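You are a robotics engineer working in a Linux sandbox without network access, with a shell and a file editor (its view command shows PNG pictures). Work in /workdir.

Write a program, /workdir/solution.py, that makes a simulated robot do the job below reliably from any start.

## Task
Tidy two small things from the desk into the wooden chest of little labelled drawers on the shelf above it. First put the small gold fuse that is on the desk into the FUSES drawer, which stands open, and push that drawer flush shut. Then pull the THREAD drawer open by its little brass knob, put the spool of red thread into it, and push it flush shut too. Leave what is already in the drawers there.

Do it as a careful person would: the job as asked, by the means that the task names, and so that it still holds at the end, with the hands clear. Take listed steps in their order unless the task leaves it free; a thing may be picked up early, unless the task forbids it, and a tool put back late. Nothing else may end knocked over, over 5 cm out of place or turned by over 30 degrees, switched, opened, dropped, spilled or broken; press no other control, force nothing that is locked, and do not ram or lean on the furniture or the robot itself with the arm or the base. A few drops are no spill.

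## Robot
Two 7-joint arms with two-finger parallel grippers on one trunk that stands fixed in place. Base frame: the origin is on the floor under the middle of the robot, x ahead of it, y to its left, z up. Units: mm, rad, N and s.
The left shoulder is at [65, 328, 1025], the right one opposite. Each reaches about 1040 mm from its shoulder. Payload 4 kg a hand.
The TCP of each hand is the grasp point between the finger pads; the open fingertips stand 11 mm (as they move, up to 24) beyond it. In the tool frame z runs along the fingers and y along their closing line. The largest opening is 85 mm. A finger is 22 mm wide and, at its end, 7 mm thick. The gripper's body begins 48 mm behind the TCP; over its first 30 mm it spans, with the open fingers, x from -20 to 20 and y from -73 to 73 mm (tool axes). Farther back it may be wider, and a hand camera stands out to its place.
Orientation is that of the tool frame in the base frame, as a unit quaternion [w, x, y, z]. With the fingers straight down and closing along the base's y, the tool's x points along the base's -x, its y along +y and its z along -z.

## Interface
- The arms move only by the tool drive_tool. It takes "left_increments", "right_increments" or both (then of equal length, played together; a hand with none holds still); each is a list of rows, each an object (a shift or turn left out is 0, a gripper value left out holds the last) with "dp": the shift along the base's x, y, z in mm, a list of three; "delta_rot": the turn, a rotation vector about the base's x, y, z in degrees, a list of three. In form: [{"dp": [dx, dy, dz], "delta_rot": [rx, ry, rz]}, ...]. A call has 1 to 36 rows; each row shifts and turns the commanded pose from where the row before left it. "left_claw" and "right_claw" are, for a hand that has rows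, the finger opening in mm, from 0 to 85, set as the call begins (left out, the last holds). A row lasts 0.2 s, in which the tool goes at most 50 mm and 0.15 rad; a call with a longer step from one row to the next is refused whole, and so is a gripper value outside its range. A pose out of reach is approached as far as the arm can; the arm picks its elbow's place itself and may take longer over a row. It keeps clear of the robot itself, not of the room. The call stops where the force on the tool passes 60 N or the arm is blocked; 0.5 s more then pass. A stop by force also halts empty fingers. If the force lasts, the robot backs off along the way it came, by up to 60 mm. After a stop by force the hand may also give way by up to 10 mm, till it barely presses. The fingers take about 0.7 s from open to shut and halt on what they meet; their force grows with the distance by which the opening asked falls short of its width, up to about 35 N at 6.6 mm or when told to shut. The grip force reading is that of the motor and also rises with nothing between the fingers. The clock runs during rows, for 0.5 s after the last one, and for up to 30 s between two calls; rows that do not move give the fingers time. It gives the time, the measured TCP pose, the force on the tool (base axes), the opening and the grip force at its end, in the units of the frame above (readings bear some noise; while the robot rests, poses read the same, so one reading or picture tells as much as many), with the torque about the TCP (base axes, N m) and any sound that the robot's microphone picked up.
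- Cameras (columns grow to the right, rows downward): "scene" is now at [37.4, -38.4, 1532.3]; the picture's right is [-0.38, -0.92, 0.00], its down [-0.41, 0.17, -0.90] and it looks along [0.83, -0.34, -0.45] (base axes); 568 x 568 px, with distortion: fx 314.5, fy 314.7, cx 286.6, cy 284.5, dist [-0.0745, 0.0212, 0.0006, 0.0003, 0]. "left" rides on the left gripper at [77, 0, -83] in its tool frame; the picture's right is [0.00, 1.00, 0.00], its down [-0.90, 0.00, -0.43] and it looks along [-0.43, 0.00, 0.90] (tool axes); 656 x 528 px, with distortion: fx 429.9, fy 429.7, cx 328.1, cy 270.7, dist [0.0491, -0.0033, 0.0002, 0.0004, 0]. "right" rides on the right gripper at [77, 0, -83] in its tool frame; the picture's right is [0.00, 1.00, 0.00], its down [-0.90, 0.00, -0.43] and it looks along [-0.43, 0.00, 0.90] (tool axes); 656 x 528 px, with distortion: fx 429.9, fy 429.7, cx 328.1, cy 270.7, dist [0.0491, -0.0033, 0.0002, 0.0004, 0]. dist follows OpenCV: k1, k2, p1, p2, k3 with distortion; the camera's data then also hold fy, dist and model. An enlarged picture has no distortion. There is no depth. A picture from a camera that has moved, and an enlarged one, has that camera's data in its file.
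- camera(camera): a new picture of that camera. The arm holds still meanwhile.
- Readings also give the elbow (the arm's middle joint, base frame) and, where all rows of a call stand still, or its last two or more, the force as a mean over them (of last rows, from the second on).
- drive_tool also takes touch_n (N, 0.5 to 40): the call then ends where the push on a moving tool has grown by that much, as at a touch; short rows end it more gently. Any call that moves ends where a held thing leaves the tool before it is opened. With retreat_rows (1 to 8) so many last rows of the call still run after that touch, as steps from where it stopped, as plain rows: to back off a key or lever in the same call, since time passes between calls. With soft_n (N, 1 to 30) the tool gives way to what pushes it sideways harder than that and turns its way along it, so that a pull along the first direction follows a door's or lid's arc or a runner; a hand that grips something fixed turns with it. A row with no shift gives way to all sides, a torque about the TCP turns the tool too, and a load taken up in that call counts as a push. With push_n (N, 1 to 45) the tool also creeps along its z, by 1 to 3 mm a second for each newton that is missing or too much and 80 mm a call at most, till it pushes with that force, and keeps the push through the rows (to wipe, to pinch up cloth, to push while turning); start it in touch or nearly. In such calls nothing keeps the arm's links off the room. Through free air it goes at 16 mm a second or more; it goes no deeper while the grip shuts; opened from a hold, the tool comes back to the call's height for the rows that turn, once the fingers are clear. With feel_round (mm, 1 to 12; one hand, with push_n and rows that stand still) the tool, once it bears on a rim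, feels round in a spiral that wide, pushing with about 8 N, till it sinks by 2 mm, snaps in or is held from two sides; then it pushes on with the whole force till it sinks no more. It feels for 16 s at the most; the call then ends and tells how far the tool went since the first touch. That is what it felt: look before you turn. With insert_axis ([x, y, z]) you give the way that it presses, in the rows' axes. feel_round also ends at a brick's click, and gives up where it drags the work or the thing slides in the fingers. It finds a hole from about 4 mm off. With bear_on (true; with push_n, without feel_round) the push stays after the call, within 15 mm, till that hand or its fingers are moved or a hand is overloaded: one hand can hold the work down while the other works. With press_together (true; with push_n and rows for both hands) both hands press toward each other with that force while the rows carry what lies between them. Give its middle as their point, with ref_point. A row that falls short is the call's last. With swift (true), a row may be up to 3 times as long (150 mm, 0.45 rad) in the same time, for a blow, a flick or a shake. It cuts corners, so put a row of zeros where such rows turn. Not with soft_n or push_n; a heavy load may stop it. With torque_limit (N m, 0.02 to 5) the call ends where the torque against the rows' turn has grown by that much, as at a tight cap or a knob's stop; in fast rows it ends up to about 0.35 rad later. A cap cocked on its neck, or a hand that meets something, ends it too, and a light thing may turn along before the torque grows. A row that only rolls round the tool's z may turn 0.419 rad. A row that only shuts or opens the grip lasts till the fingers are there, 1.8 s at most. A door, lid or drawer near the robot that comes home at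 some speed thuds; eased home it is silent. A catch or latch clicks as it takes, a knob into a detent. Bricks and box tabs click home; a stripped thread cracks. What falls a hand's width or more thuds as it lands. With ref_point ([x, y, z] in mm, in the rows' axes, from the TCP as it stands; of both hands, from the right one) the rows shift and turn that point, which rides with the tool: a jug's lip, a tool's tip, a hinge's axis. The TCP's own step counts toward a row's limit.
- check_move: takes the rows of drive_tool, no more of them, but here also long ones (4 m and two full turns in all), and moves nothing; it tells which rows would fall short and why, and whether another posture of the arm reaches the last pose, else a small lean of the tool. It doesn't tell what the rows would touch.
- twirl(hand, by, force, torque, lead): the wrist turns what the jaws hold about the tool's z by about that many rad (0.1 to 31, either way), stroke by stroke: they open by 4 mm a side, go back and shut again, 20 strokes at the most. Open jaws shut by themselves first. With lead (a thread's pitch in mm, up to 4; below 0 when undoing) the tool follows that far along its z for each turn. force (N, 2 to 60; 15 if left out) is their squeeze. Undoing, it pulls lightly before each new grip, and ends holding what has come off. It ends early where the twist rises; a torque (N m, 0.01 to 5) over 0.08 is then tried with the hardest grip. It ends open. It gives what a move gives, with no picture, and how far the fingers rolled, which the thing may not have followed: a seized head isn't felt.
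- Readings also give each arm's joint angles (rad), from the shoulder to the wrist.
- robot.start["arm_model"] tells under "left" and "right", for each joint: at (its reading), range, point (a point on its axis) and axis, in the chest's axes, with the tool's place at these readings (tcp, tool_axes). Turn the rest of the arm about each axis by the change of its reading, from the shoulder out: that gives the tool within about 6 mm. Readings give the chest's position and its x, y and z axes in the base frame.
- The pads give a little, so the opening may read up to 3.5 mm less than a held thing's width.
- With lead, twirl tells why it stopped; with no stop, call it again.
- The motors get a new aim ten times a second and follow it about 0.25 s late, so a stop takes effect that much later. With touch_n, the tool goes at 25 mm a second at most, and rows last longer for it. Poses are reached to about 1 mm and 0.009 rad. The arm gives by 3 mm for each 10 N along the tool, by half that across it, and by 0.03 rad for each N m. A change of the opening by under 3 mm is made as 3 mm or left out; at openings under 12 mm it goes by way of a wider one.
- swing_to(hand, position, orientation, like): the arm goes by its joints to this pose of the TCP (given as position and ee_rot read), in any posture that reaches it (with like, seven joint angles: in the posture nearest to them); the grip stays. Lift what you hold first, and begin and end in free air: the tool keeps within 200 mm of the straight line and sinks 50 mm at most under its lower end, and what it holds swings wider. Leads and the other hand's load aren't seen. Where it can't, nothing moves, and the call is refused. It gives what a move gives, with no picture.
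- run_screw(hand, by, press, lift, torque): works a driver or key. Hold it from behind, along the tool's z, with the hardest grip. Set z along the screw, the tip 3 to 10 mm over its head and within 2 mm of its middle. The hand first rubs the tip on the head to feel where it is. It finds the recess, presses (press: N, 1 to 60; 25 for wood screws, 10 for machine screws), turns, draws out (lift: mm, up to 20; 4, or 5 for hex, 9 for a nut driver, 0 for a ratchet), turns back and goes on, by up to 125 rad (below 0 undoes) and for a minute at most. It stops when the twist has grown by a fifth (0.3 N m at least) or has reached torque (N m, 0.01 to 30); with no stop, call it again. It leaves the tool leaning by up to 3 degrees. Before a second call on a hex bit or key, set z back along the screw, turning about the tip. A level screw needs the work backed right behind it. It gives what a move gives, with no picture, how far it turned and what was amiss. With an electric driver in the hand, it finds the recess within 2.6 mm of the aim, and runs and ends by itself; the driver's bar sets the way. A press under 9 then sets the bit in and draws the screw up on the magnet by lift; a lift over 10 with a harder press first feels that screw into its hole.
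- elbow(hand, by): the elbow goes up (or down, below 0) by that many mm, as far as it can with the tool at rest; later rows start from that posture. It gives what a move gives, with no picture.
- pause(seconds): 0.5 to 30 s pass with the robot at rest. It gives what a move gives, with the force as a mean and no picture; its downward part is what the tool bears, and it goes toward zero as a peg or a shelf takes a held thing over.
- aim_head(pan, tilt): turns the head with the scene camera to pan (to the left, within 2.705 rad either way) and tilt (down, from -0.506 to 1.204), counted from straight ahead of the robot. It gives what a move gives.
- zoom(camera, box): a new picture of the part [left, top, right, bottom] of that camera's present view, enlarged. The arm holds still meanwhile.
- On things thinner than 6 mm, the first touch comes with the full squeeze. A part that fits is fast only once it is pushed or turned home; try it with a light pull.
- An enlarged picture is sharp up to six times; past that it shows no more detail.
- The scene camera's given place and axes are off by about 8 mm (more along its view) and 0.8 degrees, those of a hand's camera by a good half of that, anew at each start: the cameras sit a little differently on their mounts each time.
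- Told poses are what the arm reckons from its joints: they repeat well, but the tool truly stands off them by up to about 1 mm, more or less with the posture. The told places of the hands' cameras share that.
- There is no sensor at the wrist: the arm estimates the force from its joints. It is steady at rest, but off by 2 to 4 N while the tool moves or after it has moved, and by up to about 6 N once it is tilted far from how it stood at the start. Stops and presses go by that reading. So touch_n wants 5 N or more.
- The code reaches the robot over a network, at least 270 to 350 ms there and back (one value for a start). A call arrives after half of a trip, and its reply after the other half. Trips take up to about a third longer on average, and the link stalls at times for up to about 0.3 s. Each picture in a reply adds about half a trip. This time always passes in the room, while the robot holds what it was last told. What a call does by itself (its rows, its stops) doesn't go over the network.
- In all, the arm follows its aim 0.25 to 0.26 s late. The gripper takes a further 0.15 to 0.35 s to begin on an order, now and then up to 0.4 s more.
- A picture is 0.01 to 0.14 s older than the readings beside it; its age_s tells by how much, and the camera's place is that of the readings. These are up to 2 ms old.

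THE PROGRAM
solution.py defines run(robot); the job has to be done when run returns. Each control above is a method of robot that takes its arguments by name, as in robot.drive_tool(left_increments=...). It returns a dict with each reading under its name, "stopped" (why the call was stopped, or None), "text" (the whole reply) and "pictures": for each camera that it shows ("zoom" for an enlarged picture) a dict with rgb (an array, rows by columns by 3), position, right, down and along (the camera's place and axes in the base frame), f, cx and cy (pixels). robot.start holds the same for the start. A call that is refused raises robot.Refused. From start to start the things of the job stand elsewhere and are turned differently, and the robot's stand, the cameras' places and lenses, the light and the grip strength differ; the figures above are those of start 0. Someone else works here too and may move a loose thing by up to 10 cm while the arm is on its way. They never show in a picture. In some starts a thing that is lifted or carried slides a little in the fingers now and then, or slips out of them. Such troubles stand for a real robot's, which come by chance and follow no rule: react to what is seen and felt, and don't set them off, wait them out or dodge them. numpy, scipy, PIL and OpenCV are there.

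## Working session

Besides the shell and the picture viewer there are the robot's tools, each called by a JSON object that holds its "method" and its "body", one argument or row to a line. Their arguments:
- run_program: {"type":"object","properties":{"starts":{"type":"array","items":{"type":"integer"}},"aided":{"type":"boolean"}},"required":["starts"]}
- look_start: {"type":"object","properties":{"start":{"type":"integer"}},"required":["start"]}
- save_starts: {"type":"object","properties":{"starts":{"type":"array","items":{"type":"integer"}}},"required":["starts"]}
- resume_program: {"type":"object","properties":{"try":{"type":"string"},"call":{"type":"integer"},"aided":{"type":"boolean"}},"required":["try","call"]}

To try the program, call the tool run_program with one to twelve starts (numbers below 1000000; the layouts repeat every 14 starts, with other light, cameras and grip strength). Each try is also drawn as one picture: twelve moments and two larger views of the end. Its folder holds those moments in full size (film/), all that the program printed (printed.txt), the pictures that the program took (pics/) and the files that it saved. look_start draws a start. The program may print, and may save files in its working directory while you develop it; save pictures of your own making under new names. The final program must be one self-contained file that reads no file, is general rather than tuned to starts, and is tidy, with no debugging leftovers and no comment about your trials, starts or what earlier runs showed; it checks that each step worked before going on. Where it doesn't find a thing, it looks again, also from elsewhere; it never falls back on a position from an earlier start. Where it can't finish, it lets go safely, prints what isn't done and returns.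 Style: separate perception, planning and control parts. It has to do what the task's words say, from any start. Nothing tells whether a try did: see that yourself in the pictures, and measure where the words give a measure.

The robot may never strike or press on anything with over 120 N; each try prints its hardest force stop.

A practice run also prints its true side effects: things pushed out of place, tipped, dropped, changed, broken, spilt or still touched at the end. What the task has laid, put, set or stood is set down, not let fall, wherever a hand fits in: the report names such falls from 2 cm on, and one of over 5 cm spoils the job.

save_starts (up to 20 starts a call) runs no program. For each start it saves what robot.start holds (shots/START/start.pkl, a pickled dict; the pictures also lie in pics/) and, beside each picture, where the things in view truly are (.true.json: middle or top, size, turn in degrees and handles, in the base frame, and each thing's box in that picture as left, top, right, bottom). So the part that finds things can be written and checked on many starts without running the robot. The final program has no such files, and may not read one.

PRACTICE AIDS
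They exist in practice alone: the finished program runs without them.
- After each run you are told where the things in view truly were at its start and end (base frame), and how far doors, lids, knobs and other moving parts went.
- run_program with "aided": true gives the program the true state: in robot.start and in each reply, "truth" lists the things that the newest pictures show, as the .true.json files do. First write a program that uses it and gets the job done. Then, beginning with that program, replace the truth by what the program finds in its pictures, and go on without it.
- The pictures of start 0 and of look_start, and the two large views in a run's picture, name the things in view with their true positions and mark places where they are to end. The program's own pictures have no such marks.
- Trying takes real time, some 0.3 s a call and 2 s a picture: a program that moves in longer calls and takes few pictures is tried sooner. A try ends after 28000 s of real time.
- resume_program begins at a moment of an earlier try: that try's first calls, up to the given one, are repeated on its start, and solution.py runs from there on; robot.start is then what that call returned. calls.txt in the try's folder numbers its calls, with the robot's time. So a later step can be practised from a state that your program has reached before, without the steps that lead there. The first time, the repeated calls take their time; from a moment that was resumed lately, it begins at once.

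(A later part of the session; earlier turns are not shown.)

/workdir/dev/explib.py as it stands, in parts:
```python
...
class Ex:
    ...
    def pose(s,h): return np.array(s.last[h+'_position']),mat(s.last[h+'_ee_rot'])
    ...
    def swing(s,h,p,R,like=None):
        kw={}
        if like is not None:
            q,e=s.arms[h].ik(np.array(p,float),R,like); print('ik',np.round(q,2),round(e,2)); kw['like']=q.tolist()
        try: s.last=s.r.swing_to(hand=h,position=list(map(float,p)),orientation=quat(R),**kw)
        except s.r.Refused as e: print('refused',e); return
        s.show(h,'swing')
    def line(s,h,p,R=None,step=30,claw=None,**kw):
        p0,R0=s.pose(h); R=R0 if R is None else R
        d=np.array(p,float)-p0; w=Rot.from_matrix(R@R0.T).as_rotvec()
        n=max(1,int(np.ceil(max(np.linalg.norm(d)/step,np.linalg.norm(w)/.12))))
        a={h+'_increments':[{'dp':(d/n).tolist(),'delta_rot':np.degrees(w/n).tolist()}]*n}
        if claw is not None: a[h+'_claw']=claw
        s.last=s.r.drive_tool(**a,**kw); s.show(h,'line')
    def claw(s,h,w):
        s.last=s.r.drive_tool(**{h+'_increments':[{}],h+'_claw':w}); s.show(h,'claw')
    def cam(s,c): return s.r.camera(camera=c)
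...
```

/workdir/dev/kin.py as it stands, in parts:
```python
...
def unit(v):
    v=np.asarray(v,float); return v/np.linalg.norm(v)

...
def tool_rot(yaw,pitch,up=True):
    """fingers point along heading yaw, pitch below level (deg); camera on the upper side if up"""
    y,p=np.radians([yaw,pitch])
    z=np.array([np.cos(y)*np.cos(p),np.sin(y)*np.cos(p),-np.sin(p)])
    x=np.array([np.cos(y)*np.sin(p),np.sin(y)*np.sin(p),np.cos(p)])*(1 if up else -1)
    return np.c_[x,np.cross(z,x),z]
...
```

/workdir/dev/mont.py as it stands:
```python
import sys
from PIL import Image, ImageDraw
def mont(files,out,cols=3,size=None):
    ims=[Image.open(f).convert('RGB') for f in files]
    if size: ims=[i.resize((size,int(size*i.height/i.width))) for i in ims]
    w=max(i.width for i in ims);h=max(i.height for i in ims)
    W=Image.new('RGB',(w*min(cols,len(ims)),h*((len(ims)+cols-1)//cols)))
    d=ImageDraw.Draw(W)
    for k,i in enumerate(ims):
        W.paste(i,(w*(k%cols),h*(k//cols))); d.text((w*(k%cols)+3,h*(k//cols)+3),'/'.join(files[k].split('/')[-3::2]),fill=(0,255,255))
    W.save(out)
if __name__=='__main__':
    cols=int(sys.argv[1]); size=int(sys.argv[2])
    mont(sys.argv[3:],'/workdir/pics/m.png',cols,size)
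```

```bash
cd /workdir; sed -e "s/stopped in row[^[]*/STOP /" -e "s/'size': [^]]*], //g" runs/005_start9/printed.txt | grep -v '^left_' | cut -c1-260; echo; sed -e "s/stopped in row[^[]*/STOP /" -e "s/'size': [^]]*], //g" runs/005_start0/printed.txt | grep -v '^left_' | cut -c1-260
```

```text
ik [-0.01 -0.37 -0.    1.98 -0.01  0.92  0.01] 0.02
swing 8.8 None [399.9, 330.0, 1149.5] q [-0.003, -0.368, 0.003, 1.984, -0.003, 0.915, 0.01] F [0.1, 2.3, -1.0] op 85.2 0.1 el [-92.0, 334.9, 1416.9] []
ik [-0.01 -0.37 -0.    1.98 -0.01  0.92  0.01] 0.02
swing 17.4 None [400.4, -329.8, 1150.4] q [-0.033, -0.368, -0.017, 1.981, -0.017, 0.918, 0.017] F [-1.9, 0.4, -0.4] op 85.2 0.0 el [-91.0, -330.0, 1417.0] []
line 21.6 None [603.9, 115.4, 968.6] q [0.305, 0.372, -0.087, 1.965, 0.391, 0.08, -0.374] F [0.5, 2.1, 0.3] op 50.4 0.0 el [206.9, 288.9, 1417.1] []
plug fuse [641. 100. 774.]
line 24.2 None [634.3, 102.5, 846.7] q [0.48, 0.674, 0.15, 1.983, 0.323, -0.258, -0.37] F [-0.1, 1.0, 0.1] op 50.4 0.1 el [296.1, 213.0, 1353.0] []
line 26.6 None [633.3, 103.5, 796.4] q [0.513, 0.792, 0.195, 1.995, 0.272, -0.384, -0.346] F [1.5, 1.7, -1.1] op 50.4 0.1 el [324.9, 187.0, 1319.0] []
claw 29.2 None [633.4, 103.5, 797.3] q [0.511, 0.791, 0.195, 1.995, 0.274, -0.384, -0.346] F [1.9, 2.0, 0.1] op 21.6 24.6 el [324.0, 188.0, 1320.1] []
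line 32.0 None [634.1, 102.4, 896.5] q [0.419, 0.564, 0.065, 1.948, 0.347, -0.108, -0.358] F [0.7, 1.3, -0.7] op 21.6 25.2 el [268.0, 243.9, 1380.1] []
[{'name': 'plug fuse', 'centre': [642.0, 99.0, 873.0], 'yaw': -98.0, 'tilt': 0, 'foot_top_z': [859.0, 887.0]}]
pitch 22 yaw -18.99160135028153
line 34.0 None [662.0, 118.8, 957.3] q [0.288, 0.489, -0.072, 1.815, 0.354, 0.11, -0.344] F [0.4, 1.7, -1.4] op 21.2 23.9 el [251.1, 279.0, 1395.7] []
line 37.9 None [709.8, 101.5, 1359.3] q [0.087, 0.234, -0.351, 1.225, 0.255, 0.511, -0.185] F [-2.1, 2.7, -0.7] op 21.2 24.6 el [156.0, 327.1, 1435.1] []
[{'name': 'plug fuse', 'centre': [727.0, 95.0, 1338.0], 'yaw': -97.0, 'tilt': 23, 'foot_top_z': [1319.0, 1357.0]}]
line 40.7 None [867.0, 45.6, 1357.9] q [0.295, 0.808, -0.318, 0.239, 0.307, 0.937, -0.044] F [-8.9, 1.2, -2.6] op 21.2 24.5 el [351.1, 247.1, 1316.9] []
line 44.0 None [873.0, 47.6, 1315.2] q [0.246, 0.705, -0.284, 0.623, 0.328, 0.634, -0.147] F [-0.2, 0.8, -1.1] op 21.2 24.7 el [325.1, 269.2, 1346.0] []
line 46.6 STOP [871.4, 47.6, 1309.1] q [0.246, 0.698, -0.278, 0.653, 0.333, 0.618, -0.147] F [-1.0, 1.2, 0.7] op 21.2 25.2 el [322.3, 269.9, 1348.1] []
tip z [ 892.4   40.4 1300.1] time_s: 46.6
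line 47.7 None [872.1, 46.9, 1309.9] q [0.243, 0.707, -0.288, 0.627, 0.321, 0.641, -0.145] F [-0.7, 2.2, -1.1] op 21.2 25.0 el [324.9, 269.9, 1345.9] []
[{'name': 'plug fuse', 'centre': [889.0, 40.0, 1287.0], 'yaw': -97.0, 'tilt': 19, 'foot_top_z': [1268.0, 1306.0]}]
claw 50.5 None [871.9, 47.0, 1310.7] q [0.244, 0.707, -0.288, 0.627, 0.321, 0.641, -0.145] F [-0.9, 2.1, -0.9] op 30.4 0.0 el [324.9, 269.9, 1345.9] []
[{'name': 'plug fuse', 'centre': [938.0, 23.0, 1253.0], 'yaw': -129.0, 'tilt': 180, 'foot_top_z': [1239.0, 1267.0]}]
line 52.7 None [870.4, 46.5, 1349.7] q [0.279, 0.77, -0.298, 0.363, 0.309, 0.841, -0.079] F [-0.8, 0.8, -1.6] op 30.4 0.0 el [342.0, 255.1, 1328.1] []
line 55.4 None [746.3, 89.9, 1350.0] q [0.145, 0.328, -0.305, 1.127, 0.271, 0.52, -0.185] F [-2.5, 1.8, -0.5] op 30.4 0.0 el [192.8, 315.9, 1423.9] []
line 57.5 None [722.1, 45.5, 1267.1] q [1.216, 0.456, 0.873, 1.435, 0.876, 0.347, -1.304] F [0.5, 3.3, -1.2] op 27.6 0.0 el [133.0, 155.0, 1400.1] []
line 59.9 None [786.9, 41.8, 1263.7] q [0.97, 0.56, 0.688, 1.232, 0.747, 0.354, -1.152] F [1.2, 2.4, -0.4] op 27.6 0.0 el [194.0, 147.0, 1379.0] []
line 63.1 None [850.9, 43.7, 1264.2] q [0.745, 0.672, 0.492, 0.977, 0.628, 0.419, -0.972] F [-3.4, 1.1, -2.5] op 27.2 0.0 el [257.8, 155.2, 1352.0] []
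line 65.6 None [893.7, 43.9, 1265.0] q [0.62, 0.777, 0.374, 0.749, 0.552, 0.501, -0.841] F [-4.7, 0.3, -1.0] op 27.6 0.1 el [304.9, 161.9, 1323.0] []
line 68.5 STOP [903.0, 44.2, 1265.5] q [0.595, 0.805, 0.353, 0.691, 0.534, 0.52, -0.82] F [-5.3, 2.3, -1.2] op 27.2 0.0 el [315.0, 164.1, 1314.9] ['heard: thud']
tip [2.11822198e+01 2.00000000e-01 1.25928834e+03] time_s: 68.5
line 70.5 None [782.8, 44.8, 1264.8] q [0.99, 0.548, 0.717, 1.258, 0.74, 0.333, -1.152] F [-0.1, 1.7, -0.3] op 27.6 0.1 el [188.0, 147.0, 1381.9] []
[('fuses drawer', -0.0), ('thread drawer', 0.0), ('beads drawer', -0.0), ('keys drawer', 0.0), ('tokens drawer', 0.0), ('dice drawer', 0.0), ('magnets drawer', 0.0), ('erasers drawer', -0.0), ('chalk drawer', 0.0), ('coins drawer', 0.0), ('washers drawer', 0.0
line 73.2 None [605.2, 44.0, 1258.8] q [1.154, 0.234, 0.508, 1.358, 0.607, 0.871, -0.925] F [-0.7, 2.1, -0.5] op 27.6 0.1 el [106.1, 241.1, 1432.8] []
line 76.7 None [400.1, 329.6, 1148.7] q [1.098, -0.524, 0.527, 2.0, 0.637, 1.117, -0.705] F [1.0, 1.2, -0.2] op 27.6 0.1 el [-28.9, 517.9, 1391.1] []
line 80.7 None [743.5, -60.9, 1262.6] q [0.241, 0.461, -0.585, 1.381, 1.642, 0.803, -1.592] F [-3.9, 0.9, -1.9] op 45.2 0.0 el [239.9, -292.9, 1403.1] []
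line 84.2 None [893.8, -61.1, 1262.6] q [0.257, 0.805, -0.599, 0.794, 1.524, 0.737, -1.171] F [-3.1, 1.2, -2.1] op 45.2 0.1 el [352.1, -260.1, 1319.1] []
claw 86.6 None [893.6, -60.7, 1262.7] q [0.255, 0.803, -0.597, 0.798, 1.527, 0.735, -1.176] F [-1.3, 2.4, -2.7] op 19.6 23.9 el [352.0, -260.1, 1320.1] []
line 90.3 None [844.1, -60.7, 1262.6] q [0.23, 0.679, -0.597, 1.035, 1.604, 0.752, -1.36] F [1.0, 3.5, 0.3] op 19.6 25.3 el [316.1, -277.0, 1354.9] []
line 94.5 None [782.7, -60.7, 1262.6] q [0.236, 0.541, -0.583, 1.257, 1.634, 0.787, -1.511] F [0.9, 4.5, 0.3] op 19.6 24.7 el [269.9, -286.1, 1387.3] []
claw 96.6 None [782.4, -61.4, 1261.9] q [0.234, 0.541, -0.585, 1.255, 1.623, 0.785, -1.504] F [-2.0, -0.3, -0.9] op 45.2 0.1 el [270.0, -287.1, 1386.9] []
line 98.4 None [723.0, -60.1, 1262.4] q [0.25, 0.421, -0.585, 1.436, 1.642, 0.82, -1.625] F [-0.8, 1.4, -2.5] op 45.2 0.2 el [225.0, -294.1, 1409.9] []
line 100.1 None [735.6, -62.4, 1359.6] q [0.276, 0.552, -0.791, 0.744, 1.183, 1.189, -0.82] F [-2.2, 1.4, -0.3] op 45.2 0.1 el [269.8, -278.0, 1386.2] []
line 102.1 None [824.7, -59.7, 1349.9] q [0.421, 0.81, -0.737, 0.234, 1.194, 1.206, -0.539] F [-1.8, 1.3, -1.9] op 45.2 0.1 el [337.9, -213.1, 1318.0] []
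in {'name': 'thread spool', 'centre': [854.0, -49.0, 1261.0], 'yaw': -90.0, 'tilt': 0, 'foot_top_z': [1239.0, 1283.0]}
in {'name': 'thread spool', 'centre': [909.0, -73.0, 1261.0], 'yaw': -90.0, 'tilt': 0, 'foot_top_z': [1239.0, 1283.0]}
line 105.7 None [656.0, -61.3, 1349.6] q [0.253, 0.428, -0.826, 0.874, 1.065, 1.306, -0.855] F [-2.7, 2.0, 0.5] op 45.2 0.2 el [227.1, -294.9, 1410.0] []
line 109.8 None [604.9, -61.1, 1001.1] q [0.173, 0.536, -0.738, 1.728, 1.293, 0.846, -1.6] F [-1.0, 1.1, -0.6] op 45.2 0.1 el [269.1, -300.9, 1389.0] []
line 112.5 None [576.7, -4.9, 975.7] q [-0.028, 0.56, -0.857, 1.859, 1.384, 0.429, -1.208] F [-2.2, 2.4, 0.5] op 50.0 0.1 el [278.8, -343.9, 1383.9] []
thread spool [611.  17. 782.]
line 114.9 None [604.6, 13.8, 861.7] q [0.077, 0.833, -0.754, 1.862, 2.016, 0.485, -1.745] F [0.4, 2.2, -0.7] op 50.0 0.0 el [368.0, -313.0, 1311.1] []
line 118.3 None [605.0, 13.0, 810.7] q [0.068, 0.97, -0.784, 1.874, 2.206, 0.59, -1.859] F [-2.2, 1.8, -0.8] op 50.0 0.0 el [403.9, -313.9, 1266.1] []
claw 121.0 None [604.8, 13.0, 810.6] q [0.068, 0.97, -0.784, 1.876, 2.206, 0.59, -1.859] F [-2.3, 2.5, -1.2] op 28.8 24.7 el [403.9, -313.9, 1266.1] []
line 123.2 STOP [605.0, 12.4, 873.1] q [0.086, 0.798, -0.738, 1.854, 1.944, 0.463, -1.686] F [-2.5, 2.6, -1.8] op 0.0 20.1 el [357.9, -311.1, 1321.9] []
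[{'name': 'thread spool', 'centre': [635.0, 47.0, 774.0], 'yaw': 141.0, 'tilt': 90, 'foot_top_z': [754.0, 795.0]}]
pitch 22 yaw 17.776878355511386
line 126.7 None [668.4, -129.9, 932.7] q [-0.127, 0.641, -0.672, 1.817, 1.555, 0.365, -1.375] F [-3.1, 3.1, -1.6] op 0.0 20.1 el [305.9, -367.8, 1364.0] []
line 131.4 None [716.7, -117.9, 1360.1] q [-0.405, 0.414, -1.189, 1.199, 0.941, 0.677, -0.592] F [-3.0, 2.1, -1.4] op 0.0 20.2 el [207.0, -403.0, 1412.9] []
[{'name': 'thread spool', 'centre': [635.0, 47.0, 774.0], 'yaw': 141.0, 'tilt': 90, 'foot_top_z': [754.0, 795.0]}, {'name': 'thread spool', 'centre': [854.0, -49.0, 1261.0], 'yaw': -90.0, 'tilt': 0, 'foot_top_z': [1239.0, 1283.0]}, {'name': 'thread spool', 'ce
line 134.3 None [876.6, -63.8, 1362.3] q [0.216, 0.864, -1.044, 0.23, 1.061, 0.969, -0.148] F [-4.7, -0.2, 0.5] op 0.0 19.8 el [371.1, -270.1, 1302.1] []
line 137.5 None [878.8, -63.1, 1312.8] q [0.068, 0.829, -1.035, 0.579, 1.122, 0.803, -0.375] F [-1.2, 1.4, 0.0] op 0.0 19.9 el [367.0, -318.0, 1313.1] []
line 139.9 STOP [877.4, -63.1, 1307.6] q [0.051, 0.82, -1.023, 0.627, 1.126, 0.775, -0.4] F [-2.5, 1.7, -0.9] op 0.0 19.4 el [363.9, -322.9, 1316.0] []
tip z [ 898.6  -56.3 1298.6] time_s: 139.9
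line 141.8 None [878.1, -62.5, 1307.6] q [0.052, 0.824, -1.026, 0.614, 1.115, 0.78, -0.398] F [-0.8, 1.3, -0.8] op 0.0 19.8 el [365.1, -321.7, 1315.1] []
[{'name': 'thread spool', 'centre': [635.0, 47.0, 774.0], 'yaw': 141.0, 'tilt': 90, 'foot_top_z': [754.0, 795.0]}, {'name': 'thread spool', 'centre': [908.0, -73.0, 1261.0], 'yaw': -90.0, 'tilt': 0, 'foot_top_z': [1239.0, 1283.0]}]
claw 143.9 None [878.0, -62.5, 1309.4] q [0.058, 0.826, -1.026, 0.604, 1.114, 0.787, -0.391] F [-2.0, 3.6, -0.5] op 9.6 0.1 el [365.1, -321.0, 1314.1] []
[{'name': 'thread spool', 'centre': [635.0, 47.0, 774.0], 'yaw': 141.0, 'tilt': 90, 'foot_top_z': [754.0, 795.0]}, {'name': 'thread spool', 'centre': [853.0, -49.0, 1261.0], 'yaw': -90.0, 'tilt': 0, 'foot_top_z': [1239.0, 1283.0]}, {'name': 'thread spool', 'ce
line 146.6 None [879.3, -64.2, 1331.4] q [0.159, 0.862, -1.045, 0.354, 1.066, 0.937, -0.22] F [-9.8, -2.7, -16.4] op 10.0 0.0 el [373.2, -288.0, 1303.0] []
line 149.3 None [752.5, -104.0, 1366.8] q [-0.272, 0.489, -1.117, 1.089, 1.023, 0.688, -0.599] F [-2.7, 0.9, -1.2] op 10.0 0.1 el [243.1, -390.0, 1398.9] []
line 151.5 None [722.1, -61.4, 1265.7] q [0.433, 0.375, -0.298, 1.447, 1.555, 0.716, -1.632] F [-0.9, -1.4, 0.2] op 28.0 0.1 el [201.0, -270.9, 1416.9] []
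line 154.0 None [787.0, -60.7, 1264.7] q [0.394, 0.506, -0.29, 1.244, 1.494, 0.668, -1.499] F [-4.2, 0.9, -2.1] op 28.0 0.1 el [248.9, -257.9, 1393.8] []
line 157.1 None [851.3, -60.5, 1264.6] q [0.356, 0.653, -0.312, 0.997, 1.396, 0.646, -1.307] F [-5.1, 0.7, -1.5] op 28.0 0.3 el [300.0, -246.9, 1360.1] []
line 159.6 None [893.8, -61.5, 1265.2] q [0.332, 0.764, -0.356, 0.792, 1.309, 0.648, -1.127] F [-6.5, 3.3, -2.4] op 28.0 0.1 el [336.0, -241.0, 1330.1] []
line 162.5 STOP [902.1, -60.5, 1266.4] q [0.335, 0.798, -0.37, 0.724, 1.276, 0.668, -1.072] F [-6.0, 1.6, 0.1] op 19.6 3.1 el [345.0, -237.0, 1319.9] ['heard: thud']
tip [  20.28221983 -104.5        1260.18834292] time_s: 162.5
line 164.5 None [783.0, -62.4, 1265.0] q [0.422, 0.487, -0.232, 1.269, 1.477, 0.635, -1.504] F [-2.2, 1.5, 0.2] op 28.0 0.1 el [240.0, -254.9, 1397.0] []
[('fuses drawer', -0.0), ('thread drawer', -0.0), ('tokens drawer', 1.5), ('beads drawer', -0.0), ('erasers drawer', -0.0), ('magnets drawer', 0.0), ('keys drawer', 0.0), ('dice drawer', 0.0), ('studs drawer', 0.0), ('chalk drawer', 0.0), ('rings drawer', 0.0)

ik [-0.01 -0.37 -0.    1.98 -0.01  0.92  0.01] 0.02
swing 7.9 None [399.7, 330.1, 1150.6] q [-0.005, -0.368, 0.002, 1.981, -0.005, 0.92, 0.014] F [1.7, -3.9, -0.7] op 85.1 0.0 el [-91.9, 334.9, 1416.9] []
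ik [-0.01 -0.37 -0.    1.98 -0.01  0.92  0.01] 0.02
swing 15.3 None [399.6, -330.1, 1150.0] q [-0.002, -0.37, 0.0, 1.986, 0.0, 0.915, 0.007] F [0.6, -1.5, -0.6] op 85.1 0.1 el [-92.0, -335.0, 1416.9] []
line 19.0 None [632.8, -149.2, 968.4] q [0.248, 0.401, -0.073, 1.916, 0.3, 0.096, -0.293] F [-0.2, -2.5, -1.1] op 50.4 0.1 el [220.0, -295.1, 1412.0] []
plug fuse [ 671. -138.  774.]
line 21.2 None [664.2, -141.7, 846.9] q [0.353, 0.689, 0.084, 1.925, 0.274, -0.211, -0.291] F [1.6, -0.3, -2.0] op 50.4 0.0 el [314.2, -241.9, 1349.0] []
line 23.7 None [663.2, -140.1, 797.4] q [0.403, 0.805, 0.145, 1.944, 0.216, -0.351, -0.274] F [1.5, -0.4, 0.2] op 49.9 0.2 el [341.9, -216.0, 1315.8] []
claw 25.8 None [663.3, -140.6, 798.0] q [0.405, 0.805, 0.145, 1.946, 0.216, -0.351, -0.274] F [1.5, -0.4, 0.5] op 22.0 35.0 el [341.0, -216.1, 1316.0] []
line 28.4 None [664.1, -139.9, 896.1] q [0.321, 0.588, 0.028, 1.89, 0.272, -0.068, -0.281] F [-0.5, 0.3, -0.7] op 22.0 34.6 el [282.9, -261.9, 1375.0] []
[{'name': 'plug fuse', 'centre': [672.0, -136.0, 872.0], 'yaw': 132.0, 'tilt': 1, 'foot_top_z': [858.0, 886.0]}]
pitch 29 yaw 25.0
line 31.4 None [651.8, -369.3, 956.4] q [0.515, 0.471, 0.606, 1.939, 0.056, 0.115, -0.456] F [2.5, -0.6, -2.1] op 22.0 35.1 el [232.1, -239.8, 1398.0] []
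line 35.0 None [699.5, -386.3, 1362.4] q [0.653, 0.222, 0.782, 1.152, 0.171, 0.81, -0.361] F [0.4, -3.6, -1.4] op 22.0 35.1 el [141.9, -277.1, 1434.0] []
[{'name': 'plug fuse', 'centre': [715.0, -392.0, 1342.0], 'yaw': 94.0, 'tilt': 19, 'foot_top_z': [1323.0, 1361.0]}]
line 37.7 None [856.8, -441.7, 1359.8] q [0.024, 0.756, 0.581, 0.202, -0.274, 1.182, -0.206] F [-8.2, 2.6, -1.8] op 22.0 35.0 el [350.8, -329.2, 1328.2] []
line 41.0 None [860.7, -447.7, 1317.8] q [0.154, 0.646, 0.602, 0.641, -0.213, 0.853, -0.164] F [0.1, -2.1, 0.7] op 22.0 34.7 el [314.1, -297.2, 1358.9] []
line 43.8 STOP [859.3, -446.4, 1307.8] q [0.166, 0.635, 0.599, 0.689, -0.208, 0.824, -0.161] F [0.7, -1.4, 1.0] op 22.0 34.7 el [309.9, -294.9, 1361.2] []
tip z [ 879.  -453.6 1296.2] time_s: 43.8
line 44.8 None [859.8, -445.9, 1310.4] q [0.164, 0.641, 0.602, 0.67, -0.208, 0.84, -0.176] F [0.6, -0.6, -2.3] op 22.0 35.1 el [311.9, -295.0, 1360.0] []
[{'name': 'plug fuse', 'centre': [875.0, -452.0, 1290.0], 'yaw': 93.0, 'tilt': 18, 'foot_top_z': [1271.0, 1309.0]}]
claw 47.2 None [860.1, -445.6, 1310.1] q [0.164, 0.642, 0.602, 0.668, -0.208, 0.841, -0.178] F [1.1, -0.6, 1.8] op 31.7 0.1 el [311.9, -295.0, 1360.0] []
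[{'name': 'plug fuse', 'centre': [878.0, -456.0, 1253.0], 'yaw': 100.0, 'tilt': 0, 'foot_top_z': [1239.0, 1267.0]}]
line 49.5 None [857.3, -447.2, 1351.3] q [0.058, 0.726, 0.583, 0.312, -0.241, 1.11, -0.197] F [1.6, -2.0, -2.4] op 31.7 0.6 el [342.0, -320.0, 1337.1] []
line 51.9 None [736.1, -397.5, 1353.7] q [0.506, 0.3, 0.71, 1.089, 0.063, 0.768, -0.291] F [2.0, -2.5, 1.2] op 31.7 0.1 el [175.7, -273.9, 1425.9] []
line 54.5 None [753.9, -337.1, 1265.6] q [0.997, 0.785, 1.344, 1.201, 0.26, 0.726, -1.079] F [2.2, -2.6, -0.6] op 28.4 0.0 el [233.2, -81.9, 1317.9] []
line 56.8 None [799.6, -383.8, 1263.9] q [0.806, 0.812, 1.255, 1.086, 0.216, 0.691, -1.031] F [-0.8, -0.2, 0.4] op 28.4 0.0 el [281.1, -113.0, 1310.1] []
line 59.8 None [844.3, -427.9, 1265.5] q [0.607, 0.85, 1.154, 0.913, 0.164, 0.707, -0.965] F [-1.8, 1.5, -1.4] op 28.4 0.5 el [327.9, -155.0, 1297.9] []
line 62.2 None [874.8, -459.1, 1265.8] q [0.464, 0.894, 1.087, 0.757, 0.124, 0.74, -0.916] F [-0.2, 1.0, -0.2] op 28.4 0.5 el [360.0, -189.0, 1283.9] []
line 65.3 STOP [882.6, -464.8, 1265.6] q [0.417, 0.913, 1.063, 0.677, 0.108, 0.787, -0.906] F [-3.7, 1.1, -0.8] op 24.0 0.0 el [371.0, -201.1, 1278.0] ['heard: thud']
tip [  21.65240006    1.27279221 1259.38834292] time_s: 65.3

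line 67.3 None [795.6, -382.2, 1265.4] q [0.819, 0.794, 1.246, 1.107, 0.239, 0.682, -1.03] F [1.5, -1.0, -0.1] op 27.9 0.1 el [275.1, -114.8, 1316.0] []
[('fuses drawer', -0.0), ('thread drawer', 0.0), ('beads drawer', 0.0), ('keys drawer', 0.0), ('tokens drawer', 0.0), ('dice drawer', 0.0), ('magnets drawer', 0.0), ('erasers drawer', -0.0), ('chalk drawer', 0.0), ('coins drawer', 0.0), ('washers drawer', 0.0)
line 70.5 None [671.0, -254.2, 1259.3] q [1.066, 0.614, 1.175, 1.023, 0.185, 1.204, -0.963] F [-0.3, -2.2, 0.1] op 27.9 0.1 el [187.9, -118.0, 1365.1] []
line 72.5 None [695.0, -427.6, 1262.1] q [1.086, 0.637, 1.452, 1.529, 0.408, 0.476, -1.103] F [2.3, -1.9, -0.6] op 45.1 0.0 el [188.9, -109.0, 1358.9] []
line 75.8 None [800.2, -531.5, 1262.5] q [0.545, 0.702, 1.1, 1.19, 0.286, 0.447, -0.942] F [2.4, -2.2, -2.8] op 45.1 0.0 el [301.1, -194.3, 1342.1] []
claw 78.3 None [800.2, -532.5, 1262.7] q [0.545, 0.702, 1.1, 1.192, 0.286, 0.442, -0.942] F [0.7, -1.0, 0.0] op 20.0 34.6 el [300.8, -195.1, 1343.0] []
line 81.6 None [764.8, -497.3, 1262.6] q [0.73, 0.67, 1.229, 1.333, 0.333, 0.424, -1.007] F [4.2, -0.2, 4.4] op 20.0 35.2 el [264.9, -160.1, 1351.2] []
line 85.5 None [722.2, -454.6, 1262.7] q [0.946, 0.648, 1.37, 1.457, 0.372, 0.45, -1.068] F [3.1, 0.7, 2.6] op 20.0 34.9 el [220.0, -126.0, 1356.0] []
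claw 87.6 None [721.9, -454.5, 1261.2] q [0.948, 0.649, 1.372, 1.461, 0.372, 0.45, -1.07] F [2.3, -0.5, -0.3] op 44.9 0.0 el [220.0, -126.0, 1356.0] []
line 89.2 None [680.9, -412.6, 1262.6] q [1.162, 0.649, 1.51, 1.564, 0.407, 0.485, -1.115] F [0.7, -3.8, 0.3] op 44.9 0.2 el [172.9, -95.9, 1356.1] []
line 90.8 None [688.2, -421.2, 1359.9] q [0.81, 0.468, 1.159, 0.976, 0.204, 1.054, -0.705] F [1.0, -1.1, 1.0] op 44.9 0.0 el [201.0, -195.1, 1398.0] []
line 92.5 None [751.9, -484.1, 1349.6] q [0.461, 0.588, 1.012, 0.754, 0.026, 1.058, -0.593] F [0.3, -1.2, 1.7] op 44.9 0.0 el [277.1, -232.1, 1371.9] []
in {'name': 'thread spool', 'centre': [782.0, -498.0, 1261.0], 'yaw': -135.0, 'tilt': 0, 'foot_top_z': [1239.0, 1283.0]}
in {'name': 'thread spool', 'centre': [804.0, -553.0, 1261.0], 'yaw': -135.0, 'tilt': 0, 'foot_top_z': [1239.0, 1283.0]}
line 95.2 None [631.7, -364.4, 1350.0] q [0.991, 0.394, 1.157, 0.995, 0.284, 1.246, -0.778] F [2.6, -2.1, -1.7] op 44.9 0.1 el [159.0, -195.0, 1411.1] []
line 98.6 None [596.7, -328.5, 999.3] q [1.068, 0.559, 1.059, 1.826, 0.199, 0.576, -1.124] F [2.2, -1.2, 0.0] op 44.9 0.0 el [177.1, -134.0, 1379.0] []
line 101.7 None [709.8, -275.1, 976.3] q [0.047, 0.485, -0.052, 1.74, 0.154, 0.187, -0.14] F [0.2, -0.2, 2.1] op 49.9 0.0 el [256.1, -326.1, 1397.1] []
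thread spool [ 750. -272.  782.]
line 104.0 None [742.7, -271.8, 862.7] q [0.086, 0.733, 0.007, 1.733, 0.15, -0.059, -0.154] F [0.3, -1.7, -0.8] op 49.9 0.1 el [341.0, -310.9, 1338.0] []
line 106.6 None [741.8, -272.4, 810.0] q [0.101, 0.833, 0.033, 1.751, 0.143, -0.173, -0.147] F [2.2, 0.0, -0.5] op 49.9 0.0 el [371.1, -304.0, 1308.0] []
claw 108.8 None [741.8, -272.4, 810.1] q [0.101, 0.833, 0.033, 1.751, 0.143, -0.171, -0.147] F [2.1, 0.0, -0.6] op 29.9 34.9 el [369.9, -303.8, 1308.0] []
line 111.4 None [742.8, -272.8, 910.7] q [0.073, 0.648, -0.016, 1.695, 0.147, 0.072, -0.141] F [1.4, -0.2, -0.2] op 29.9 34.6 el [314.0, -317.0, 1360.0] []
[{'name': 'thread spool', 'centre': [752.0, -271.0, 882.0], 'yaw': -157.0, 'tilt': 0, 'foot_top_z': [860.0, 904.0]}]
pitch 36 yaw 25.0
line 115.2 None [584.7, -449.0, 970.7] q [0.194, 0.291, 0.424, 2.121, 0.061, 0.023, -0.237] F [1.1, -1.9, -1.6] op 29.9 35.0 el [181.9, -312.0, 1427.1] []
line 118.8 None [632.6, -467.4, 1366.0] q [0.3, 0.11, 0.548, 1.127, 0.063, 0.991, -0.143] F [-0.2, 1.2, -0.5] op 29.9 34.9 el [108.9, -321.0, 1442.8] []
[{'name': 'thread spool', 'centre': [647.0, -472.0, 1340.0], 'yaw': 178.0, 'tilt': 12, 'foot_top_z': [1315.0, 1365.0]}, {'name': 'thread spool', 'centre': [782.0, -498.0, 1261.0], 'yaw': -135.0, 'tilt': 0, 'foot_top_z': [1239.0, 1283.0]}, {'name': 'thread spoo
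line 121.3 None [787.8, -519.2, 1367.3] q [-0.136, 0.654, 0.483, 0.265, -0.33, 1.311, -0.049] F [-12.9, 7.5, -1.7] op 28.4 34.3 el [315.2, -370.8, 1356.9] []
line 123.6 None [794.2, -530.3, 1326.8] q [-0.017, 0.545, 0.538, 0.688, -0.314, 0.983, 0.028] F [3.0, -0.7, 10.0] op 28.4 34.6 el [281.1, -339.8, 1382.9] []
line 125.5 STOP [794.7, -530.7, 1327.2] q [-0.016, 0.541, 0.536, 0.696, -0.309, 0.972, 0.028] F [1.4, -2.4, 1.3] op 28.4 34.8 el [278.9, -340.2, 1383.9] []
tip z [ 812.9 -537.3 1313.1] time_s: 125.5
line 127.3 None [794.0, -530.2, 1328.5] q [-0.045, 0.572, 0.531, 0.6, -0.321, 1.068, 0.017] F [0.2, 1.0, 0.3] op 28.4 34.5 el [289.9, -347.0, 1377.1] []
[{'name': 'thread spool', 'centre': [801.0, -533.0, 1306.0], 'yaw': 164.0, 'tilt': 1, 'foot_top_z': [1284.0, 1328.0]}, {'name': 'thread spool', 'centre': [802.0, -552.0, 1261.0], 'yaw': -135.0, 'tilt': 0, 'foot_top_z': [1239.0, 1283.0]}, {'name': 'thread spool
claw 129.2 None [794.0, -530.2, 1328.6] q [-0.054, 0.583, 0.529, 0.574, -0.326, 1.093, 0.014] F [0.9, 0.8, 1.1] op 37.2 0.1 el [294.0, -348.8, 1373.8] []
[{'name': 'thread spool', 'centre': [801.0, -530.0, 1304.0], 'yaw': 164.0, 'tilt': 7, 'foot_top_z': [1280.0, 1328.0]}, {'name': 'thread spool', 'centre': [802.0, -552.0, 1261.0], 'yaw': -135.0, 'tilt': 0, 'foot_top_z': [1239.0, 1283.0]}, {'name': 'thread spool
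line 131.2 None [790.6, -524.8, 1355.1] q [-0.093, 0.611, 0.52, 0.422, -0.342, 1.201, -0.009] F [0.1, -2.0, 0.8] op 37.2 0.2 el [302.1, -359.1, 1368.0] []
line 134.2 None [670.3, -481.0, 1354.6] q [0.243, 0.202, 0.579, 1.075, -0.052, 0.951, -0.072] F [1.5, -0.8, 1.2] op 37.2 0.1 el [147.0, -315.1, 1436.0] []
line 136.5 None [678.4, -411.1, 1265.3] q [1.155, 0.571, 1.407, 1.562, 0.62, 0.534, -1.276] F [2.0, -3.5, -0.1] op 28.4 0.0 el [164.2, -122.1, 1376.0] []
line 139.5 None [725.0, -457.8, 1265.7] q [0.904, 0.588, 1.257, 1.449, 0.564, 0.48, -1.197] F [0.6, -2.6, 1.4] op 28.4 0.0 el [215.0, -149.0, 1371.0] []
line 142.5 None [770.8, -502.2, 1265.3] q [0.665, 0.635, 1.108, 1.3, 0.494, 0.461, -1.114] F [-0.1, -0.1, 0.9] op 28.4 0.0 el [265.0, -180.0, 1360.1] []
line 144.9 None [799.8, -533.2, 1265.5] q [0.51, 0.668, 1.004, 1.183, 0.443, 0.466, -1.045] F [0.3, 2.2, 0.0] op 28.4 0.1 el [294.9, -207.9, 1351.9] []
line 148.0 STOP [808.4, -539.5, 1265.2] q [0.466, 0.679, 0.97, 1.141, 0.422, 0.48, -1.026] F [-2.8, 3.8, 1.3] op 24.4 0.5 el [303.0, -216.9, 1348.9] ['heard: thud']
tip [  22.00595346 -104.01540751 1258.98834292] time_s: 148.0
line 150.0 None [721.6, -455.7, 1265.1] q [0.92, 0.592, 1.272, 1.457, 0.562, 0.478, -1.201] F [1.4, -0.1, -0.4] op 28.4 0.0 el [212.9, -144.9, 1371.0] []
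[('fuses drawer', -0.0), ('thread drawer', 0.0), ('tokens drawer', 0.0), ('beads drawer', 0.0), ('erasers drawer', -0.0), ('magnets drawer', 0.0), ('keys drawer', 0.0), ('dice drawer', 0.0), ('studs drawer', 0.0), ('chalk drawer', 0.0), ('rings drawer', 0.0), 
```

```bash
cd /workdir; ls runs/005_start9/pics/*.png | wc -l; L=($(ls runs/005_start9/pics/*.png)); M=($(ls runs/005_start0/pics/*.png)); python3 dev/mont.py 4 480 ${L[5]} ${L[7]} ${L[9]} ${L[12]} ${L[13]} ${L[18]} ${L[21]} ${L[23]} ${L[25]} ${L[26]} ${M[27]} ${M[31]}
```

```text
34
```

View /workdir/pics/m.png

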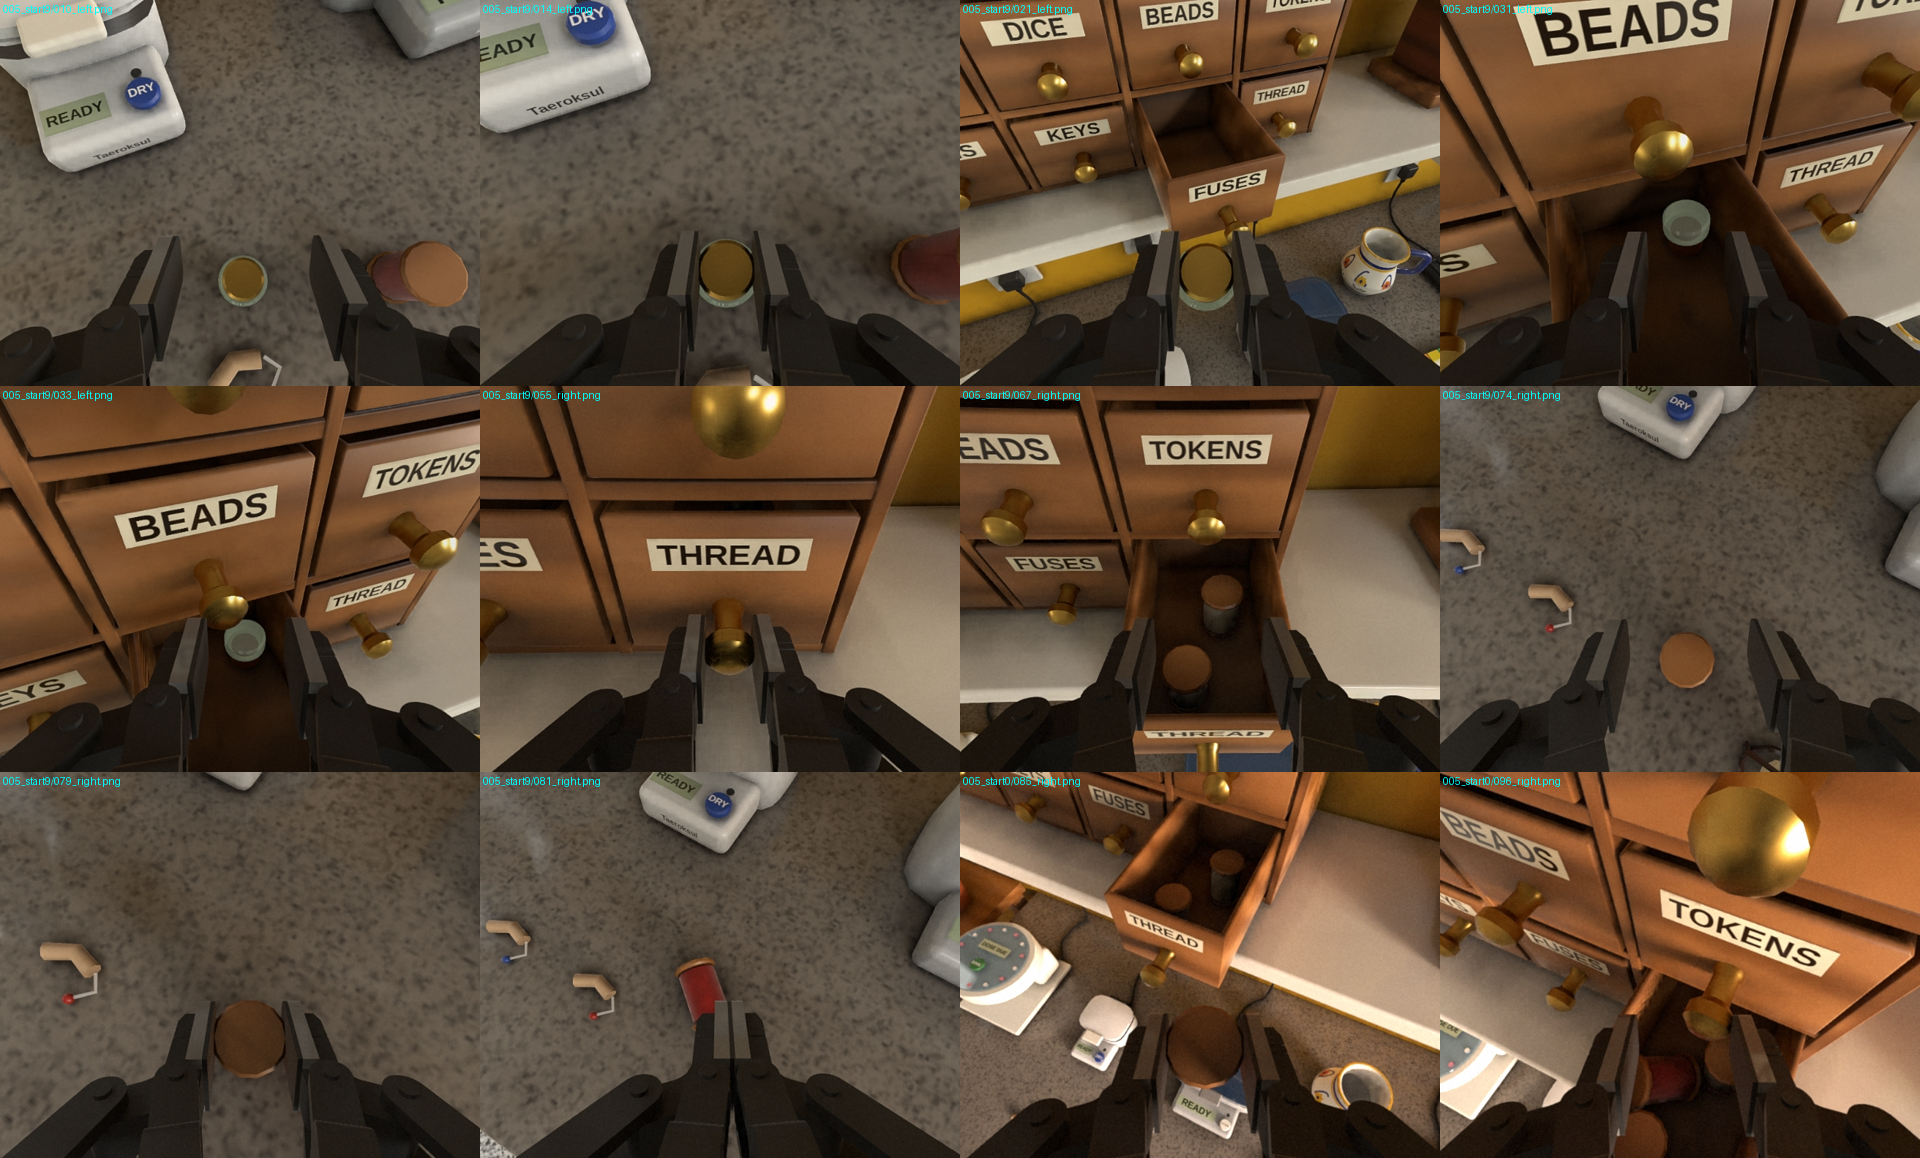

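```bash
cd /workdir; cat > dev/main.py <<'E'
def run(robot):
    e=Ex(robot); e.show=lambda *a:None
    T={}
    def upd(r):
        for t in r['truth']:
            if t['name']=='thread spool' and t['centre'][2]>1200 and t['tilt']==0: continue
            T[t['name']]=t
    upd(robot.start)
    t=T['fuses drawer']; a=unit(t['axis']); o=np.array(t['handles'][0])-a*t['now']; o[2]=0
    u=-a; v=np.cross([0,0,1],u); M=np.c_[u,v,[0,0,1]]; yaw0=np.degrees(np.arctan2(u[1],u[0]))
    W=lambda *p:o+M@np.array(p,float)
    sh={'left':np.array([60,330,1025.]),'right':np.array([60,-330,1025.])}
    best=lambda p:min(sh,key=lambda h:np.linalg.norm(sh[h]-p))
    def head(h,p): d=p-sh[h]; return np.degrees(np.arctan2(d[1],d[0]))
    h=best(W(0,0,1260)); s=1 if h=='left' else -1
    e.swing(h,[400,330*s,1150],tool_rot(0,55),like=[0,0,0,1.6,0,1,0])
    upd(e.cam('scene'))
    def log(name):
        upd(e.last); p,R=e.pose(h); t=T[name]; l=e.last
        print(name[:6],l['time_s'],'z',round(p[2]),'inhand',(R.T@(t['centre']-p)).round(0),'tilt',t['tilt'],'op',l[h+'_opening'],l[h+'_finger_force'],(l['stopped'] or '')[:90],l.get('heard',''), t['centre'] if l[h+'_opening']<5 else '')
        return l[h+'_opening']>5
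    def pick(name,corner):
        p=np.array(T[name]['centre']);R=tool_rot(head(h,p),40)
        e.line(h,p+[0,0,120]-60*R[:,2],R,claw=44)
        upd(e.cam(h)); p=np.array(T[name]['centre']); print(name,p,T[name]['tilt'])
        g=np.r_[p[:2],760+corner]-R@[-11,0,23.5]
        e.line(h,g+[0,0,50],R)
        e.line(h,g,R,step=10)
        e.claw(h,0);log(name)
        e.line(h,g+[0,0,100],R,step=15)
        if not log(name): e.cam(h); return
        for q in [g+[0,0,250],W(-250,0,1350),W(-170,0,1350),W(-250,0,1350),g+[0,0,200],g+[0,0,30]]:
            e.line(h,q,R)
            if not log(name): e.cam('scene');e.cam(h);return
        return g,R
    for name,c,fall in [('plug fuse',12,3),('thread spool',20,3),('plug fuse',12,3)]:
        if T[name]['tilt']>5: continue
        r=pick(name,c)
        if r:
            g,R=r
            e.line(h,g+[0,0,fall],R,step=5);e.claw(h,44);log(name)
        e.line(h,e.pose(h)[0]+[0,0,max(0,950-e.pose(h)[0][2])])
E
cat dev/kin.py dev/explib.py dev/main.py > solution.py
```

```text
(no output)
```

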